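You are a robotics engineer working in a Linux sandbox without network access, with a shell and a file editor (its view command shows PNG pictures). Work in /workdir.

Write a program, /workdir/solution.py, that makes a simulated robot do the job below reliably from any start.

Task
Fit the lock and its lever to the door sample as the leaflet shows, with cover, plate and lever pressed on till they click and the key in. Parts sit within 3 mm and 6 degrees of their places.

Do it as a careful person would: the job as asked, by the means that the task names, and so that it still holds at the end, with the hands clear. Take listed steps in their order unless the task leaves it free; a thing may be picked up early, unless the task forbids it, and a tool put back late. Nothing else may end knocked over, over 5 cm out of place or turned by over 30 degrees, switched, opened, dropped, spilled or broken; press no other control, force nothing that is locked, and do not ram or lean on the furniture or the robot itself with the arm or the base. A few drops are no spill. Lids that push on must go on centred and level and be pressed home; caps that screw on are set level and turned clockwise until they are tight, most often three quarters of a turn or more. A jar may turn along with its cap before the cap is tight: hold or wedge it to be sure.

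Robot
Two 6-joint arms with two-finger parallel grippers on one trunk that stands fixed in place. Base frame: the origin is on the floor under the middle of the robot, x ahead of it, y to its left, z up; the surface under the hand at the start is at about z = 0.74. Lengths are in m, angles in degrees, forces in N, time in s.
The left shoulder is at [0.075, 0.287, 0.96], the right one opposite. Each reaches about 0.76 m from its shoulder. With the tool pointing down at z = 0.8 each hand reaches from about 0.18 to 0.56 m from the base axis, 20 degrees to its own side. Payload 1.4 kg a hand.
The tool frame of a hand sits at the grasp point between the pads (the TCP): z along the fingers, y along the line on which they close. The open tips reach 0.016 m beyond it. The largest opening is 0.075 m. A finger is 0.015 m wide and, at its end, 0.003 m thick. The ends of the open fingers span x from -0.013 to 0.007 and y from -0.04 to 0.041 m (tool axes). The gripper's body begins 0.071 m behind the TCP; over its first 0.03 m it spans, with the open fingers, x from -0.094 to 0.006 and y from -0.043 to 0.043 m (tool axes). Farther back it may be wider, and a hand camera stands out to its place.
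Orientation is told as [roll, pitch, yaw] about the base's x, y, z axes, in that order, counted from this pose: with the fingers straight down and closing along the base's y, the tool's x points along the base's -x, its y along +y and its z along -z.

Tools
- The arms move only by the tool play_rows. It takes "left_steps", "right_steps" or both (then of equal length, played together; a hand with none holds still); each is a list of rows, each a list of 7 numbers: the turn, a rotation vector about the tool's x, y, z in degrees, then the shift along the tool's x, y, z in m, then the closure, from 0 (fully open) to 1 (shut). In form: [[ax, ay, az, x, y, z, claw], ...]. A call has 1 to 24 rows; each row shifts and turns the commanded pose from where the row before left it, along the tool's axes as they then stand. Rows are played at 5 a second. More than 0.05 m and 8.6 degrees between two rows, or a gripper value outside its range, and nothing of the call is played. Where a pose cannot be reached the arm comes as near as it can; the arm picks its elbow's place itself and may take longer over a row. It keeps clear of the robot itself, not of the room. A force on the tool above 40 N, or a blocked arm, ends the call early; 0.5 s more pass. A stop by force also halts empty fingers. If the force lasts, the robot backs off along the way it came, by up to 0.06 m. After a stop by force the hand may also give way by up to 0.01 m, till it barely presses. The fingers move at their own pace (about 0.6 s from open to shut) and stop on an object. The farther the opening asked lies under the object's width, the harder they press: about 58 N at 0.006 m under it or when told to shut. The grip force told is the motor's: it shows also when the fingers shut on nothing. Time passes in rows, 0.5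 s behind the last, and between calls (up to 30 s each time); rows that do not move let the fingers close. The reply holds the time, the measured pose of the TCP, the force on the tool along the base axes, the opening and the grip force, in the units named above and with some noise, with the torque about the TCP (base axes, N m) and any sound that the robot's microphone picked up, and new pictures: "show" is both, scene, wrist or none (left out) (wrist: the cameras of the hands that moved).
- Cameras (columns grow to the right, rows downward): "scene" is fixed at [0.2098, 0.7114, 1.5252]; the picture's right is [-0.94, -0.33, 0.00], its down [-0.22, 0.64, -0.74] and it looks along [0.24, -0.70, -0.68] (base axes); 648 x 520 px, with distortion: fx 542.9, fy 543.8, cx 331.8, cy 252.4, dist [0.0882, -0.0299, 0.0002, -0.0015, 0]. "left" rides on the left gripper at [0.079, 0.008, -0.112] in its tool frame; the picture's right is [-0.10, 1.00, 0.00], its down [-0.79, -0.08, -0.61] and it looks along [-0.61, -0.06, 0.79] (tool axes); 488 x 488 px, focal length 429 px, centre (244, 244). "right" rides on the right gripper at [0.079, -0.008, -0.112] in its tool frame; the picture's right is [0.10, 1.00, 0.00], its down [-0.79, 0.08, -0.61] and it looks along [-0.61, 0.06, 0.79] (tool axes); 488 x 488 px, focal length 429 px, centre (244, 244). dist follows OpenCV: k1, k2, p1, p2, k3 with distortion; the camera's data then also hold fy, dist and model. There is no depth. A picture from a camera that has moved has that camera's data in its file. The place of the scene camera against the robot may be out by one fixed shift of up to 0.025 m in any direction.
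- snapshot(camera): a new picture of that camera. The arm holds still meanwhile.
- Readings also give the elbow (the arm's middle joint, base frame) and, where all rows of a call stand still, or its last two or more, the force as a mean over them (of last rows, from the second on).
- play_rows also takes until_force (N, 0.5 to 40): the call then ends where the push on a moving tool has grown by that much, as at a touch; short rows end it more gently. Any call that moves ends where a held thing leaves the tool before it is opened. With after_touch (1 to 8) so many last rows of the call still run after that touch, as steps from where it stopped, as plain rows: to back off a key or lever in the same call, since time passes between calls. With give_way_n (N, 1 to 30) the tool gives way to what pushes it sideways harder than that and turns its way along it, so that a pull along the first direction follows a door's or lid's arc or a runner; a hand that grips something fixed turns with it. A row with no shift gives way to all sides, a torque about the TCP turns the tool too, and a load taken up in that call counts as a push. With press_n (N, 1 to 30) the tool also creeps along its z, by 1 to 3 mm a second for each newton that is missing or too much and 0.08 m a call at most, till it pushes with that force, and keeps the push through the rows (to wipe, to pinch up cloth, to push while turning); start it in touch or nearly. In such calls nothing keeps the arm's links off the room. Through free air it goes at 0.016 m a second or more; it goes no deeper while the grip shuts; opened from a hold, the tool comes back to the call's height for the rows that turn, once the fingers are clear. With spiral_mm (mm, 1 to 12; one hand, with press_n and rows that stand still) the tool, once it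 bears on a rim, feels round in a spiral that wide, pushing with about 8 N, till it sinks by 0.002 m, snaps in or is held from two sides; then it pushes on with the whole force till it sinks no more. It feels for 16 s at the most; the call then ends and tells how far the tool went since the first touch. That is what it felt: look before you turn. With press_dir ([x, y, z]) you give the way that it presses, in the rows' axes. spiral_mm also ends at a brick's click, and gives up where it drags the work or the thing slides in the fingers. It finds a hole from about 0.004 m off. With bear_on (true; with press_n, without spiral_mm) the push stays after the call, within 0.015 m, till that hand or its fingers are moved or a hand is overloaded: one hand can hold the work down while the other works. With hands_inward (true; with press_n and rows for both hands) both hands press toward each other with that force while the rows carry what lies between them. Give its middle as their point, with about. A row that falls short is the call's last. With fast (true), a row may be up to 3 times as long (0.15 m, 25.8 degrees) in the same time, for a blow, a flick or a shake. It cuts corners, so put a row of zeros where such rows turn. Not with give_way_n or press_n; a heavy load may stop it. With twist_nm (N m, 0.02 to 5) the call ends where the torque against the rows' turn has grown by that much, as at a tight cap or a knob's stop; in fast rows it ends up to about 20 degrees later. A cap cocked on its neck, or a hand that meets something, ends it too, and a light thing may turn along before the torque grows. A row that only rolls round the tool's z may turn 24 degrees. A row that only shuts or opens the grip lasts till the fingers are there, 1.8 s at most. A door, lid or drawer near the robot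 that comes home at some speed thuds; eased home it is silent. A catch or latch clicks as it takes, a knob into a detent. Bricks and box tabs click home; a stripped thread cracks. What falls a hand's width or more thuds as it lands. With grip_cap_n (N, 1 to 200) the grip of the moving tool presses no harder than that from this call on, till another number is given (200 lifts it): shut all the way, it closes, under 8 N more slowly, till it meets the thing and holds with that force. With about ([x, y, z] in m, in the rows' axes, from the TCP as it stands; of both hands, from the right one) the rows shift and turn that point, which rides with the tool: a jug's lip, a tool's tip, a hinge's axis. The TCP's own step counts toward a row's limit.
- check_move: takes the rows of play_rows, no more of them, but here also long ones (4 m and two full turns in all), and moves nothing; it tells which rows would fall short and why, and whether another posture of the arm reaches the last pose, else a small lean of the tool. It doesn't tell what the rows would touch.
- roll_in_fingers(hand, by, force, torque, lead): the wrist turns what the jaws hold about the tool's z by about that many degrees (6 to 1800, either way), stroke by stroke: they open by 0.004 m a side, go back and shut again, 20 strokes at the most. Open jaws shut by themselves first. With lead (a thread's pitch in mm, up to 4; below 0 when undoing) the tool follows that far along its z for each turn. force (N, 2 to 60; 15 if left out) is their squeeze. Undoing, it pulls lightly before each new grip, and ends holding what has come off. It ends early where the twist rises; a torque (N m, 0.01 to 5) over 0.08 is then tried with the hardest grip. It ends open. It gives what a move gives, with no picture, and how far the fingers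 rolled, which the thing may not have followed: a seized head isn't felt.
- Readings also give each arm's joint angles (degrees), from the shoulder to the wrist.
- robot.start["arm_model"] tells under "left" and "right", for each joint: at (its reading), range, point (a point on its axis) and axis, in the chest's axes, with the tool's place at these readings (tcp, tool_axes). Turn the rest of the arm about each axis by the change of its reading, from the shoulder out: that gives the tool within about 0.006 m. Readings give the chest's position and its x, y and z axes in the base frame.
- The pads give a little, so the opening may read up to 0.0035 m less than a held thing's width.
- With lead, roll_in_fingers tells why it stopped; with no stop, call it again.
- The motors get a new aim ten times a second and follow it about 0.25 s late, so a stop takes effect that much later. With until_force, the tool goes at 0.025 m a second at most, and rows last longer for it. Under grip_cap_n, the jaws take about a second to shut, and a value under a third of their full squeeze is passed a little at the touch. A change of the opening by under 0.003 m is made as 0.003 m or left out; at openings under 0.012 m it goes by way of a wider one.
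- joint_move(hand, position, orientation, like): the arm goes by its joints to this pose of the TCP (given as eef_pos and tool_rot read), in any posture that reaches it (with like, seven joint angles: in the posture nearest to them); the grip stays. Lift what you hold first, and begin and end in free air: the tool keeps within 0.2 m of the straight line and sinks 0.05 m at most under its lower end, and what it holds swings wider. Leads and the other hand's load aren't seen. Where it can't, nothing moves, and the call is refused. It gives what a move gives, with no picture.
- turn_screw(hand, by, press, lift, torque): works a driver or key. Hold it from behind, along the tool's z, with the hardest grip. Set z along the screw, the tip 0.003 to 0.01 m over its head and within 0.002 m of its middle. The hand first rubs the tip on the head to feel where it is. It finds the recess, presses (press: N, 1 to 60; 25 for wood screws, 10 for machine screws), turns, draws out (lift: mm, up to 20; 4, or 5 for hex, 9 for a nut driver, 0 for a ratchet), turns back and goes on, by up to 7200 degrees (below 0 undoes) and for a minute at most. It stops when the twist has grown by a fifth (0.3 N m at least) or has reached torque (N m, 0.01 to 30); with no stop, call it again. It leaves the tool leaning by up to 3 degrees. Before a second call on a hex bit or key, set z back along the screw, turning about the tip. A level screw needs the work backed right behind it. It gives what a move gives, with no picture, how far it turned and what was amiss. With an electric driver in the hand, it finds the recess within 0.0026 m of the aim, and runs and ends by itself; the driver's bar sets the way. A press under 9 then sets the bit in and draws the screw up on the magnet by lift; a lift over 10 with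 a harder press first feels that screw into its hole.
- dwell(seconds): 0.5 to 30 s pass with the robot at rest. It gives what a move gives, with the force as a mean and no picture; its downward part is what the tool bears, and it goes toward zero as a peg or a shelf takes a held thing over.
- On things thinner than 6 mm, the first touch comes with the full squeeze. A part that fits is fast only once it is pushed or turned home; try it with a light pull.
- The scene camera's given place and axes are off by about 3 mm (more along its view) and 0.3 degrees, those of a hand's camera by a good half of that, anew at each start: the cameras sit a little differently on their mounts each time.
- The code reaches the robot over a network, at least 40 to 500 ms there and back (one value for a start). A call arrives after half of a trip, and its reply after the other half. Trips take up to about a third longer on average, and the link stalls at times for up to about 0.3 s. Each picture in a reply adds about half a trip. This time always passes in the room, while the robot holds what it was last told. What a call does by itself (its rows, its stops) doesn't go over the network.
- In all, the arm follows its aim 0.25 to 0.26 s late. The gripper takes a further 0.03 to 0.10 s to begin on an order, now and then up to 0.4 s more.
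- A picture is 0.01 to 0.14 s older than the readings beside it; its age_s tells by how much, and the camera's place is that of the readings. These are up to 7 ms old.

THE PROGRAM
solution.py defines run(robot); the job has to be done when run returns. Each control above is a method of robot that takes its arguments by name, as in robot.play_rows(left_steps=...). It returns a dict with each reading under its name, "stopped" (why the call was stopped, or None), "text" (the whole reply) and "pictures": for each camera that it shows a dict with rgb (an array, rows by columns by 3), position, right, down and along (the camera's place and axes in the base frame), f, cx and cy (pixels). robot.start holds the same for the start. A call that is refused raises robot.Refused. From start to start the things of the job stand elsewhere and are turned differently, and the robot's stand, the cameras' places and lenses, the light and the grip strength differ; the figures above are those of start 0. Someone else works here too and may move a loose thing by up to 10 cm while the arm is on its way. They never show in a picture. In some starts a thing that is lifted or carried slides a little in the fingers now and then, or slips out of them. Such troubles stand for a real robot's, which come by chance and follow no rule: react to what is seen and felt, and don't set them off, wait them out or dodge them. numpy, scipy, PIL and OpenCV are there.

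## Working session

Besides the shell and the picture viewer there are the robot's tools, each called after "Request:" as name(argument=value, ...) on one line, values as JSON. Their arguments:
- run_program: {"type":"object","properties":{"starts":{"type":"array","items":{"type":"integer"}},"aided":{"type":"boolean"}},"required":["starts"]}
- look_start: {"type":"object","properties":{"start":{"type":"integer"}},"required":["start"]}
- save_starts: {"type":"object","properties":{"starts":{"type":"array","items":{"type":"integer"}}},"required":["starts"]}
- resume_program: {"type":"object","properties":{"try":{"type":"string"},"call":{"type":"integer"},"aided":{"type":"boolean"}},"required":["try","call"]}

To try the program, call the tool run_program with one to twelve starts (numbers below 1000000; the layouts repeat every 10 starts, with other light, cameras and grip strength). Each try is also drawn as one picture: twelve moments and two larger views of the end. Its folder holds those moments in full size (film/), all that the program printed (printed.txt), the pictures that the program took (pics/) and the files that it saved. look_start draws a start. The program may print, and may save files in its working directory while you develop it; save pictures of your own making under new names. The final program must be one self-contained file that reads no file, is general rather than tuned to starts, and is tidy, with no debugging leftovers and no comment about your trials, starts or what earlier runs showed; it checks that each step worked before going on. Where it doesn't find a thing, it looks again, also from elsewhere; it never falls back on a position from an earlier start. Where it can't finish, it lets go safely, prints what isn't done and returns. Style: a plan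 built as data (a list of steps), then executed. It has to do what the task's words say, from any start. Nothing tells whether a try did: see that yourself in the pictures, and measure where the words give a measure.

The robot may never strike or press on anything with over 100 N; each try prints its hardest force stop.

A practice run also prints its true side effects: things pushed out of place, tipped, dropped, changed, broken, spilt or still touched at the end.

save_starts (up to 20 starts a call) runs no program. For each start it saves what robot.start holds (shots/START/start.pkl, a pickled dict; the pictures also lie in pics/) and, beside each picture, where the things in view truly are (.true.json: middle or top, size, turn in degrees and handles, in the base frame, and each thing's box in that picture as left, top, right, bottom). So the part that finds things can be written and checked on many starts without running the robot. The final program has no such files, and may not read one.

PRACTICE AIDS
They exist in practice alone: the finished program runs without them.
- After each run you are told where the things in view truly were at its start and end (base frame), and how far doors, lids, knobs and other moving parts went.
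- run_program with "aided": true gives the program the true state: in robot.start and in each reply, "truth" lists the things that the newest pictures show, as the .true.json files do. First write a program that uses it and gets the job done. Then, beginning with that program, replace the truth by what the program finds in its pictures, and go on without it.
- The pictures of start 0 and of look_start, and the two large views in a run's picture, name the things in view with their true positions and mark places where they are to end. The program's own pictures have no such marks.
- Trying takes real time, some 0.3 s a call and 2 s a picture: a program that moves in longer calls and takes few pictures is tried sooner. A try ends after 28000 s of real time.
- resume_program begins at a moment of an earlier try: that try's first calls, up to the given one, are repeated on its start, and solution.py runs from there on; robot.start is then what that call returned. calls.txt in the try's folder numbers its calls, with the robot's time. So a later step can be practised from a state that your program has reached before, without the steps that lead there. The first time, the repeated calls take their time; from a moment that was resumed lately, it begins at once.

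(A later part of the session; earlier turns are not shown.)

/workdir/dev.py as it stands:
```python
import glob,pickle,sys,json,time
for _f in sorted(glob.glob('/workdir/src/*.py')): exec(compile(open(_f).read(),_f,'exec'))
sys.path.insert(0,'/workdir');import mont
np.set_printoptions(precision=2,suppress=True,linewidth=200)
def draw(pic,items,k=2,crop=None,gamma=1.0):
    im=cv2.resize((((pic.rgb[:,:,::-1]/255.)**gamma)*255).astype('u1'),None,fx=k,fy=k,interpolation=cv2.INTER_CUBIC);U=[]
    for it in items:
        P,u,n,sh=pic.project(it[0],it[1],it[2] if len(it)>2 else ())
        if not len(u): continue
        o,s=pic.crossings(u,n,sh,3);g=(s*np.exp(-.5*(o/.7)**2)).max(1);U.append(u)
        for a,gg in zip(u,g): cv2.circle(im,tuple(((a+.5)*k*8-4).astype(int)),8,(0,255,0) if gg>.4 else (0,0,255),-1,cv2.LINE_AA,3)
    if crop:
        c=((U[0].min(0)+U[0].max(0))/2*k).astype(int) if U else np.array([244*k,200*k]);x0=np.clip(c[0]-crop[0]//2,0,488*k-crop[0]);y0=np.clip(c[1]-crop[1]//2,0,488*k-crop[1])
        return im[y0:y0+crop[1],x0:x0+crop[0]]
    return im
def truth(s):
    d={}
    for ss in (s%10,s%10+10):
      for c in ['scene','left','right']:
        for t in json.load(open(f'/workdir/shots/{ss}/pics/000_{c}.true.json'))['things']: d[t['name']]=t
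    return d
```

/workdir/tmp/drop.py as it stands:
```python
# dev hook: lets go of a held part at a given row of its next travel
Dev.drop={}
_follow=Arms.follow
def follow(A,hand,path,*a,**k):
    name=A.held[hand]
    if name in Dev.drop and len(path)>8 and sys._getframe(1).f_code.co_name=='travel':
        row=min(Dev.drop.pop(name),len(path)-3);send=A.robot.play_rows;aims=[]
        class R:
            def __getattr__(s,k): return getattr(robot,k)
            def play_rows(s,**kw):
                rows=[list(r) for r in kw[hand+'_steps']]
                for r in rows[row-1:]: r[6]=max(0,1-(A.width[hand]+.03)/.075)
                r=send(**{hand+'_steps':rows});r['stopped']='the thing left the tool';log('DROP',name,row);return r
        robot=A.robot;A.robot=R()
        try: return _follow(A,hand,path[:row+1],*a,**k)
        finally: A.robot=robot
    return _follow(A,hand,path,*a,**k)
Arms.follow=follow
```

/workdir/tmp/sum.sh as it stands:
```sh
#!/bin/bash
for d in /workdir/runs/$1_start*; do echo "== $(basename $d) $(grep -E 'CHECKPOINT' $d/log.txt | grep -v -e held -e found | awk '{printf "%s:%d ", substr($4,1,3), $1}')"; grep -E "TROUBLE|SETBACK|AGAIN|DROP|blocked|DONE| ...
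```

Request:
run_program(starts=[72,82,74,43,46,75,64,60,61,62])

```text
start 72: the program ran to its end; ended at 252 s after 115 calls; force stops 0; side effects: none; picture: runs/044_start72/film.png
truly, at the start (base frame, m): mortise lock middle [0.456, 0.195, 0.771], turned -84.0 degrees; lock cylinder middle [0.672, -0.51, 0.774], turned 144.0 degrees; square spindle middle [0.379, -0.382, 0.791], turned -72.0 degrees; handle rose middle [0.45, -0.374, 0.769], turned -72.0 degrees; door key middle [0.421, -0.51, 0.772], turned -72.0 degrees; rose cover middle [0.571, 0.201, 0.745], turned -119.0 degrees; keyhole plate middle [0.354, -0.073, 0.744], turned 92.0 degrees; door lever middle [0.532, -0.473, 0.798], turned -72.0 degrees; fittings holder middle [0.44, -0.44, 0.768], turned -72.0 degrees; lock rest middle [0.466, 0.196, 0.752], turned -84.0 degrees
truly, at the end (base frame, m): mortise lock middle [0.509, -0.105, 0.786], turned -90.0 degrees; lock cylinder middle [0.529, -0.155, 0.786], turned -90.0 degrees; square spindle middle [0.379, -0.382, 0.791], turned -72.0 degrees; handle rose middle [0.45, -0.374, 0.769], turned -72.0 degrees; door key middle [0.421, -0.51, 0.772], turned -72.0 degrees; keyhole plate middle [0.354, -0.073, 0.744], turned 92.0 degrees; door lever middle [0.532, -0.473, 0.798], turned -72.0 degrees; fittings holder middle [0.44, -0.44, 0.768], turned -72.0 degrees; drain frame middle [0.435, 0.565, 0.76], turned -90.0 degrees; lock rest middle [0.466, 0.196, 0.752], turned -84.0 degrees; dip tube middle [0.535, 0.432, 0.761], turned -90.0 degrees; trap cup middle [0.542, 0.515, 0.772], turned -90.0 degrees

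start 82: the program ran to its end; ended at 304 s after 132 calls; force stops 0; side effects: none; picture: runs/044_start82/film.png
truly, at the start (base frame, m): mortise lock middle [0.456, 0.195, 0.771], turned -84.0 degrees; lock cylinder middle [0.672, -0.51, 0.774], turned 144.0 degrees; square spindle middle [0.379, -0.382, 0.791], turned -72.0 degrees; handle rose middle [0.45, -0.374, 0.769], turned -72.0 degrees; door key middle [0.421, -0.51, 0.772], turned -72.0 degrees; rose cover middle [0.571, 0.201, 0.745], turned -119.0 degrees; keyhole plate middle [0.354, -0.073, 0.744], turned 92.0 degrees; door lever middle [0.532, -0.473, 0.798], turned -72.0 degrees; fittings holder middle [0.44, -0.44, 0.768], turned -72.0 degrees; lock rest middle [0.466, 0.196, 0.752], turned -84.0 degrees
truly, at the end (base frame, m): mortise lock middle [0.51, -0.105, 0.786], turned -90.0 degrees; square spindle middle [0.379, -0.382, 0.791], turned -72.0 degrees; handle rose middle [0.45, -0.374, 0.769], turned -72.0 degrees; door key middle [0.421, -0.51, 0.772], turned -72.0 degrees; rose cover middle [0.571, 0.201, 0.745], turned -119.0 degrees; keyhole plate middle [0.354, -0.073, 0.744], turned 92.0 degrees; door lever middle [0.532, -0.473, 0.798], turned -72.0 degrees; drain grate middle [0.431, 0.435, 0.76], turned -90.0 degrees; grate rest middle [0.431, 0.435, 0.749], turned -90.0 degrees; fittings holder middle [0.44, -0.44, 0.768], turned -72.0 degrees; drain frame middle [0.435, 0.565, 0.76], turned -90.0 degrees; lock rest middle [0.466, 0.196, 0.752], turned -84.0 degrees; dip tube middle [0.535, 0.432, 0.761], turned -90.0 degrees; trap cup middle [0.542, 0.515, 0.772], turned -90.0 degrees

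start 74: the program ran to its end; ended at 241 s after 130 calls; force stops 0; side effects: none; picture: runs/044_start74/film.png
truly, at the start (base frame, m): mortise lock middle [0.532, 0.235, 0.771], turned -80.0 degrees; lock cylinder middle [0.661, -0.349, 0.774], turned -145.0 degrees; square spindle middle [0.398, -0.302, 0.791], turned -100.0 degrees; handle rose middle [0.464, -0.329, 0.769], turned -100.0 degrees; door key middle [0.375, -0.435, 0.772], turned -100.0 degrees; rose cover middle [0.4, 0.372, 0.745], turned -54.0 degrees; keyhole plate middle [0.396, 0.229, 0.744], turned -138.0 degrees; door lever middle [0.491, -0.455, 0.798], turned -100.0 degrees; fittings holder middle [0.425, -0.383, 0.768], turned -100.0 degrees; lock rest middle [0.542, 0.236, 0.752], turned -80.0 degrees
truly, at the end (base frame, m): mortise lock middle [0.559, -0.055, 0.786], turned -90.0 degrees; lock cylinder middle [0.58, -0.105, 0.786], turned -88.0 degrees; square spindle middle [0.58, -0.025, 0.798], turned -89.0 degrees; handle rose middle [0.464, -0.329, 0.769], turned -100.0 degrees; door key middle [0.375, -0.435, 0.772], turned -100.0 degrees; rose cover middle [0.4, 0.372, 0.745], turned -54.0 degrees; door lever middle [0.491, -0.455, 0.798], turned -100.0 degrees; fittings holder middle [0.425, -0.383, 0.768], turned -100.0 degrees; drain grate middle [0.481, 0.485, 0.76], turned -90.0 degrees; grate rest middle [0.481, 0.485, 0.749], turned -90.0 degrees; lock rest middle [0.545, 0.237, 0.752], turned -80.0 degrees; drain frame middle [0.485, 0.615, 0.76], turned -90.0 degrees; dip tube middle [0.585, 0.482, 0.761], turned -90.0 degrees

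start 43: the program ran to its end; ended at 535 s after 269 calls; force stops 0; side effects: none; picture: runs/044_start43/film.png
truly, at the start (base frame, m): mortise lock middle [0.61, 0.215, 0.771], turned -94.0 degrees; lock cylinder middle [0.596, -0.238, 0.774], turned -128.0 degrees; square spindle middle [0.437, -0.283, 0.791], turned -88.0 degrees; handle rose middle [0.507, -0.295, 0.769], turned -88.0 degrees; door key middle [0.442, -0.417, 0.772], turned -88.0 degrees; rose cover middle [0.458, 0.278, 0.745], turned 146.0 degrees; keyhole plate middle [0.345, -0.101, 0.744], turned -118.0 degrees; door lever middle [0.558, -0.413, 0.798], turned -88.0 degrees; fittings holder middle [0.479, -0.356, 0.768], turned -88.0 degrees; lock rest middle [0.62, 0.215, 0.752], turned -94.0 degrees
truly, at the end (base frame, m): mortise lock middle [0.508, -0.055, 0.786], turned -89.0 degrees; lock cylinder middle [0.529, -0.105, 0.786], turned -89.0 degrees; square spindle middle [0.527, -0.024, 0.798], turned -89.0 degrees; handle rose middle [0.507, -0.295, 0.769], turned -88.0 degrees; door key middle [0.442, -0.417, 0.772], turned -88.0 degrees; rose cover middle [0.458, 0.278, 0.745], turned 146.0 degrees; keyhole plate middle [0.345, -0.101, 0.744], turned -118.0 degrees; door lever middle [0.558, -0.413, 0.798], turned -88.0 degrees; drain grate middle [0.431, 0.485, 0.76], turned -90.0 degrees; grate rest middle [0.431, 0.485, 0.749], turned -90.0 degrees; fittings holder middle [0.479, -0.356, 0.768], turned -88.0 degrees; dip tube middle [0.535, 0.482, 0.761], turned -90.0 degrees; drain frame middle [0.435, 0.615, 0.76], turned -90.0 degrees; trap cup middle [0.542, 0.565, 0.772], turned -90.0 degrees

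start 46: the program crashed; ended at 440 s after 257 calls; force stops 0; side effects: none; picture: runs/044_start46/film.png
truly, at the start (base frame, m): mortise lock middle [0.589, 0.288, 0.771], turned -108.0 degrees; lock cylinder middle [0.559, -0.255, 0.774], turned 136.0 degrees; square spindle middle [0.29, -0.372, 0.791], turned -62.0 degrees; handle rose middle [0.359, -0.352, 0.769], turned -62.0 degrees; door key middle [0.354, -0.491, 0.772], turned -62.0 degrees; rose cover middle [0.39, 0.169, 0.745], turned -144.0 degrees; keyhole plate middle [0.293, -0.012, 0.744], turned -53.0 degrees; door lever middle [0.457, -0.436, 0.798], turned -62.0 degrees; fittings holder middle [0.361, -0.419, 0.768], turned -62.0 degrees
truly, at the end (base frame, m): mortise lock middle [0.534, 0.042, 0.816], turned 137.0 degrees; lock cylinder middle [0.559, -0.255, 0.774], turned 136.0 degrees; square spindle middle [0.29, -0.372, 0.791], turned -62.0 degrees; handle rose middle [0.359, -0.352, 0.769], turned -62.0 degrees; door key middle [0.354, -0.491, 0.772], turned -62.0 degrees; rose cover middle [0.39, 0.169, 0.745], turned -144.0 degrees; keyhole plate middle [0.291, -0.007, 0.744], turned -55.0 degrees; door lever middle [0.457, -0.436, 0.798], turned -62.0 degrees; fittings holder middle [0.361, -0.419, 0.768], turned -62.0 degrees; door lock leaflet middle [0.813, -0.033, 0.873], turned -92.0 degrees; lock rest middle [0.6, 0.285, 0.752], turned -108.0 degrees
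Traceback (most recent call last):
  File "solution.py", line 15, in run
    job.fit(name);checkpoint(job,name)
    ~~~~~~~^^^^^^
  File "/workdir/src/k_job.py", line 39, in fit
    self.recover(trouble)
    ~~~~~~~~~~~~^^^^^^^^^
  File "/workdir/src/k_job.py", line 123, in recover
    lookout.hunt(name, self.strays[name], self.homes(self.parts[name]))
    ~~~~~~~~~~~~^^^^^^^^^^^^^^^^^^^^^^^^^^^^^^^^^^^^^^^^^^^^^^^^^^^^^^^
  File "/workdir/src/i_search.py", line 169, in hunt
    picture = self.view_from(hand, view)
  File "/workdir/src/i_search.py", line 73, in view_from
    self.arms.park(partner(hand))
    ~~~~~~~~~~~~~~^^^^^^^^^^^^^^^
  File "/workdir/src/g_arms.py", line 304, in park
    self.travel(hand, self.polar(hand, *self.HOME))
    ~~~~~~~~~~~^^^^^^^^^^^^^^^^^^^^^^^^^^^^^^^^^^^^
  File "/workdir/src/g_arms.py", line 281, in travel
    stopped = self.follow(hand, path + path[-1:])["stopped"]
              ~~~~~~~~~~~^^^^^^^^^^^^^^^^^^^^^^^^
  File "<string>", line 17, in follow
  File "/workdir/src/g_arms.py", line 167, in follow
    return self.play(hand, aims, free and not force.any())
           ~~~~~~~~~^^^^^^^^^^^^^^^^^^^^^^^^^^^^^^^^^^^^^^
  File "/workdir/src/g_arms.py", line 150, in play
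    reply = self.send(hand, rows[first:first + 24])
  File "/workdir/src/g_arms.py", line 73, in send
    reply = self.absorb(self.robot.play_rows(**{hand + "_steps": rows}, **options))
                        ~~~~~~~~~~~~~~~~~~~~^^^^^^^^^^^^^^^^^^^^^^^^^^^^^^^^^^^^^^
  File "<string>", line 23, in call
Refused: row 1 steps farther than a row can; nothing moved

start 75: the program ran to its end; ended at 487 s after 304 calls; force stops 0; side effects: none; picture: runs/044_start75/film.png
truly, at the start (base frame, m): mortise lock middle [0.653, 0.222, 0.771], turned -105.0 degrees; lock cylinder middle [0.393, -0.405, 0.774], turned 8.0 degrees; square spindle middle [0.496, -0.378, 0.791], turned -69.0 degrees; handle rose middle [0.567, -0.366, 0.769], turned -69.0 degrees; door key middle [0.545, -0.504, 0.772], turned -69.0 degrees; rose cover middle [0.465, 0.17, 0.745], turned -71.0 degrees; keyhole plate middle [0.365, 0.09, 0.744], turned -72.0 degrees; door lever middle [0.654, -0.461, 0.798], turned -69.0 degrees; fittings holder middle [0.561, -0.433, 0.768], turned -69.0 degrees
truly, at the end (base frame, m): mortise lock middle [0.509, -0.055, 0.786], turned -90.0 degrees; lock cylinder middle [0.53, -0.106, 0.786], turned -90.0 degrees; square spindle middle [0.53, -0.025, 0.798], turned -90.0 degrees; handle rose middle [0.53, -0.025, 0.806], turned -90.0 degrees; door key middle [0.53, -0.097, 0.822], turned -91.0 degrees; rose cover middle [0.53, -0.025, 0.812], turned -100.0 degrees; keyhole plate middle [0.53, -0.105, 0.812], turned -90.0 degrees; door lever middle [0.586, -0.025, 0.846], turned -90.0 degrees; drain grate middle [0.431, 0.485, 0.76], turned -90.0 degrees; grate rest middle [0.431, 0.485, 0.749], turned -90.0 degrees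; dip tube middle [0.535, 0.482, 0.761], turned -90.0 degrees; drain frame middle [0.435, 0.615, 0.76], turned -90.0 degrees; fittings holder middle [0.561, -0.433, 0.768], turned -69.0 degrees; trap cup middle [0.542, 0.565, 0.772], turned -90.0 degrees

start 64: the program ran to its end; ended at 580 s after 315 calls; force stops 0; side effects: none; picture: runs/044_start64/film.png
truly, at the start (base frame, m): mortise lock middle [0.532, 0.235, 0.771], turned -80.0 degrees; lock cylinder middle [0.661, -0.349, 0.774], turned -145.0 degrees; square spindle middle [0.398, -0.302, 0.791], turned -100.0 degrees; handle rose middle [0.464, -0.329, 0.769], turned -100.0 degrees; door key middle [0.375, -0.436, 0.772], turned -100.0 degrees; rose cover middle [0.4, 0.372, 0.745], turned -54.0 degrees; keyhole plate middle [0.396, 0.229, 0.744], turned -138.0 degrees; door lever middle [0.49, -0.455, 0.798], turned -100.0 degrees; fittings holder middle [0.425, -0.383, 0.768], turned -100.0 degrees; lock rest middle [0.542, 0.236, 0.752], turned -80.0 degrees
truly, at the end (base frame, m): mortise lock middle [0.559, -0.055, 0.786], turned -90.0 degrees; lock cylinder middle [0.58, -0.106, 0.786], turned -90.0 degrees; square spindle middle [0.58, -0.025, 0.798], turned -89.0 degrees; door key middle [0.58, -0.097, 0.822], turned -91.0 degrees; rose cover middle [0.58, -0.025, 0.812], turned -162.0 degrees; keyhole plate middle [0.58, -0.105, 0.813], turned -90.0 degrees; door lever middle [0.636, -0.024, 0.846], turned -89.0 degrees; fittings holder middle [0.425, -0.383, 0.768], turned -100.0 degrees; drain grate middle [0.481, 0.485, 0.76], turned -90.0 degrees; grate rest middle [0.481, 0.485, 0.749], turned -90.0 degrees; lock rest middle [0.545, 0.237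, 0.752], turned -80.0 degrees; drain frame middle [0.485, 0.615, 0.76], turned -90.0 degrees; dip tube middle [0.585, 0.482, 0.761], turned -90.0 degrees

start 60: the program ran to its end; ended at 366 s after 163 calls; force stops 0; side effects: none; picture: runs/044_start60/film.png
truly, at the start (base frame, m): mortise lock middle [0.563, 0.301, 0.771], turned -96.0 degrees; lock cylinder middle [0.272, -0.304, 0.774], turned 177.0 degrees; square spindle middle [0.561, -0.26, 0.791], turned -92.0 degrees; handle rose middle [0.631, -0.277, 0.769], turned -92.0 degrees; door key middle [0.558, -0.395, 0.772], turned -92.0 degrees; rose cover middle [0.426, 0.176, 0.745], turned -34.0 degrees; keyhole plate middle [0.38, 0.015, 0.744], turned 170.0 degrees; door lever middle [0.674, -0.398, 0.798], turned -92.0 degrees; drain grate middle [0.431, 0.485, 0.76], turned -90.0 degrees; grate rest middle [0.431, 0.485, 0.749], turned -90.0 degrees; drain frame middle [0.435, 0.615, 0.76], turned -90.0 degrees; dip tube middle [0.535, 0.482, 0.761], turned -90.0 degrees; trap cup middle [0.542, 0.565, 0.772], turned -90.0 degrees; lock rest middle [0.573, 0.3, 0.752], turned -96.0 degrees; hair sieve middle [0.542, 0.647, 0.746], turned -90.0 degrees
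truly, at the end (base frame, m): mortise lock middle [0.509, -0.055, 0.786], turned -90.0 degrees; lock cylinder middle [0.53, -0.105, 0.786], turned -89.0 degrees; square spindle middle [0.538, -0.257, 0.816], turned -92.0 degrees; handle rose middle [0.631, -0.277, 0.769], turned -92.0 degrees; door key middle [0.557, -0.395, 0.772], turned -92.0 degrees; rose cover middle [0.426, 0.176, 0.745], turned -34.0 degrees; keyhole plate middle [0.38, 0.015, 0.744], turned 170.0 degrees; door lever middle [0.674, -0.398, 0.798], turned -92.0 degrees; lock rest middle [0.576, 0.3, 0.752], turned -95.0 degrees

start 61: the program ran to its end; ended at 797 s after 443 calls; force stops 0; side effects: none; picture: runs/044_start61/film.png
truly, at the start (base frame, m): mortise lock middle [0.623, 0.282, 0.771], turned -62.0 degrees; lock cylinder middle [0.251, -0.301, 0.774], turned -180.0 degrees; handle rose middle [0.5, -0.352, 0.769], turned -65.0 degrees; door key middle [0.487, -0.49, 0.772], turned -65.0 degrees; rose cover middle [0.338, -0.005, 0.745], turned 15.0 degrees; keyhole plate middle [0.376, 0.243, 0.744], turned 157.0 degrees; door lever middle [0.593, -0.441, 0.798], turned -65.0 degrees; fittings holder middle [0.498, -0.419, 0.768], turned -65.0 degrees; lock rest middle [0.631, 0.286, 0.752], turned -62.0 degrees
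truly, at the end (base frame, m): mortise lock middle [0.509, -0.055, 0.786], turned -90.0 degrees; lock cylinder middle [0.53, -0.105, 0.786], turned -90.0 degrees; door key middle [0.53, -0.097, 0.822], turned -93.0 degrees; rose cover middle [0.53, -0.025, 0.812], turned -15.0 degrees; keyhole plate middle [0.53, -0.105, 0.812], turned -90.0 degrees; door lever middle [0.586, -0.025, 0.846], turned -90.0 degrees; drain grate middle [0.431, 0.485, 0.76], turned -90.0 degrees; grate rest middle [0.431, 0.485, 0.749], turned -90.0 degrees; fittings holder middle [0.498, -0.418, 0.768], turned -65.0 degrees; dip tube middle [0.535, 0.482, 0.761], turned -90.0 degrees

start 62: the program ran to its end; ended at 374 s after 163 calls; force stops 0; side effects: none; picture: runs/044_start62/film.png
truly, at the start (base frame, m): mortise lock middle [0.456, 0.195, 0.771], turned -84.0 degrees; lock cylinder middle [0.672, -0.51, 0.774], turned 144.0 degrees; square spindle middle [0.379, -0.382, 0.791], turned -72.0 degrees; handle rose middle [0.45, -0.374, 0.769], turned -72.0 degrees; door key middle [0.421, -0.51, 0.772], turned -72.0 degrees; rose cover middle [0.571, 0.201, 0.745], turned -119.0 degrees; keyhole plate middle [0.354, -0.073, 0.744], turned 92.0 degrees; door lever middle [0.532, -0.473, 0.798], turned -72.0 degrees; lock rest middle [0.466, 0.196, 0.752], turned -84.0 degrees; fittings holder middle [0.44, -0.44, 0.768], turned -72.0 degrees
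truly, at the end (base frame, m): mortise lock middle [0.51, -0.105, 0.786], turned -90.0 degrees; lock cylinder middle [0.672, -0.51, 0.774], turned 144.0 degrees; square spindle middle [0.379, -0.382, 0.791], turned -72.0 degrees; handle rose middle [0.45, -0.374, 0.769], turned -72.0 degrees; door key middle [0.421, -0.51, 0.772], turned -72.0 degrees; rose cover middle [0.571, 0.201, 0.745], turned -119.0 degrees; keyhole plate middle [0.354, -0.073, 0.744], turned 92.0 degrees; door lever middle [0.532, -0.473, 0.798], turned -72.0 degrees; fittings holder middle [0.44, -0.44, 0.768], turned -72.0 degrees; lock rest middle [0.455, 0.219, 0.752], turned -86.0 degrees
```

```bash
cd /workdir && bash tmp/sum.sh 044 14 190
```

```text
== 044_start43 sur:85 loc:157 cyl:225 spi:529 
292.9 AGAIN
339.7 AGAIN
359.5 AGAIN
406.7 AGAIN
430.2 AGAIN
490.5 AGAIN
495.3 TROUBLE the spindle slipped out of the fingers
523.4 HUNT spindle [514.8 -16.8 58.5] [ 0. 0. 10.] merit 71 q 0.73 clear 3 afloat 0.0 proof 1.0 door
534.8 DONE
== 044_start46 sur:71 
208.7 TROUBLE the lock does not go into the mortise
239.0 CALL 163 F [0.2, 0.6, -1.7] left hand out of reach, approached as far as the arm can: row 3 (row 3: the arm would meet the robot's body; short by 0.006 m and 0.0 degrees) | the left fo
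242.6 CALL 165 F [0.4, 0.0, -1.6] the left forearm leant on something, up to 47 N | hardest press of base, trunk or arm so far: 46 N | stopped in row 5 (left hand): the arm was blocked (fore
246.4 CALL 167 F [0.5, 0.1, -2.0] the left forearm leant on something, up to 45 N | hardest press of base, trunk or arm so far: 46 N | stopped in row 4 (left hand): the arm was blocked (fore
251.0 CALL 169 F [0.6, 0.5, -2.2] the left forearm leant on something, up to 47 N | hardest press of base, trunk or arm so far: 47 N | stopped in row 10 (left hand): the arm was blocked (for
301.9 HUNT lock [314.5 357.2 9.6] [-0.5 0.1 10. ] merit 229 q 0.77 clear 3 afloat -0.3 proof 1.0 None
348.1 TROUBLE the lock slipped out of the fingers
404.2 HUNT lock [ 214.3 -299.7 77.6] [-1.3 6.1 -7.8] merit 17 q 0.62 clear 1 afloat 2.1 proof 1.0 None
436.1 HUNT lock [ 154.5 -272.6 67.4] [-9.5 3. 0.6] merit 1 q 0.41 clear 0 afloat -0.6 proof 1.0 None
== 044_start60 sur:158 loc:234 cyl:299 
323.0 DROP spindle 5
323.0 TROUBLE the spindle slipped out of the fingers
341.7 HUNT spindle [ 726.7 -134.5 5.5] [-6.8 7.2 -1.6] merit 36 q 0.62 clear 3 afloat -7.2 proof 1.0 None
352.2 HUNT spindle [ 722.5 -141.5 8.5] [-7.1 -7. -0.9] merit 126 q 0.68 clear 5 afloat -1.1 proof 1.0 None
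357.6 SETBACK no hand can bring the spindle to its place
== 044_start61 sur:62 loc:124 cyl:316 spi:375 ros:486 cov:547 pla:671 lev:732 key:790 
152.9 DROP cylinder 8
152.9 TROUBLE the cylinder slipped out of the fingers
179.5 HUNT cylinder [ 340. -184.1 7. ] [-9.9 1.7 -0. ] merit 125 q 0.75 clear 3 afloat -0.4 proof 0.1 None
197.1 HUNT cylinder [ 339.8 -183.8 6.8] [-9.9 1.7 -0.1] merit 293 q 0.74 clear 5 afloat -0.6 proof 1.1 None
399.9 DROP rose 6
399.9 TROUBLE the rose slipped out of the fingers
415.5 HUNT rose [ 552. -274. 10.1] [0. 4.1 9.1] merit 155 q 0.82 clear 3 afloat 0.6 proof 1.0 None
796.9 DONE
== 044_start62 sur:195 
221.0 DROP lock 8
221.0 TROUBLE the lock slipped out of the fingers
255.4 HUNT lock [475.6 136.3 30. ] [ 0.8 0.4 10. ] merit 254 q 0.69 clear 3 afloat -2.1 proof 1.0 None
362.7 SETBACK the lock does not go home
== 044_start64 sur:77 loc:144 cyl:212 spi:263 ros:317 cov:388 pla:458 lev:517 key:574 
579.9 DONE
== 044_start72 sur:124 loc:185 cyl:244 
251.6 DONE
== 044_start74 sur:71 loc:131 cyl:187 spi:234 
240.9 DONE
== 044_start75 sur:57 loc:120 cyl:177 spi:230 ros:276 cov:326 pla:386 lev:437 key:481 
486.5 DONE
== 044_start82 sur:131 loc:201 cyl:295 
232.2 TROUBLE the fingers did not close on the cylinder
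303.7 DONE
```

```bash
cd /workdir && ls && wc -l src/* && cat tmp/sol_dev.py && cat tmp/drops.py
```

```text
__pycache__
build.py
dev.py
harness.py
head.txt
kin.py
mont.py
pics
plot.py
resume.txt
resume_full.txt
runs
shots
solution.py
src
start0
tmp
    91 src/a_geom.py
   193 src/b_shape.py
   221 src/c_models.py
   225 src/d_vision.py
   207 src/e_belief.py
   126 src/f_eyes.py
   304 src/g_arms.py
    97 src/h_parts.py
   256 src/h_search_fallen.py
   198 src/i_search.py
   238 src/j_plan.py
   461 src/k_job.py
    29 src/z_main.py
  2646 total
exec(open('/workdir/dev.py').read());exec(open('/workdir/harness.py').read());exec(open('/workdir/tmp/drop.py').read())
exec(open('/workdir/tmp/drops.py').read())
def run(robot):
  job,tag=begin(robot);A=job.arms;B=job.belief
  names=list(job.parts);me=int(os.getcwd().split('_start')[-1]);Dev.drop=dict(DROPS.get(me,{})) if tag is None or globals().get('AGAIN') else {}
  try:
   if tag is None:
    job.survey("holder","lock","cylinder","plate","cover");checkpoint(job,'survey');tag='survey'
   kind,_,name=tag.partition(' ')
   if kind=='held': job.put_in(job.parts[name],Dev.choice);checkpoint(job,name);first=names.index(name)+1
   elif kind=='slip': job.busy=name;job.recover(Setback());first=names.index(name)
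   elif kind=='found': first=names.index(name)
   else: first=names.index(tag)+1 if tag in names else 0
   for name in names[first:names.index(LAST.get(me,'key'))+1]:
    job.fit(name);checkpoint(job,name)
   for h in HANDS: A.park(h)
   log('DONE')
  except Setback as e: log('SETBACK',e);job.give_up(robot.Refused)
  finally: flush_pic()
DROPS={60:dict(spindle=5,key=6),61:dict(rose=6,cylinder=8),62:dict(lock=8,lever=6)}
LAST={72:'cylinder',82:'cylinder',74:'spindle',43:'spindle',46:'spindle'}
```

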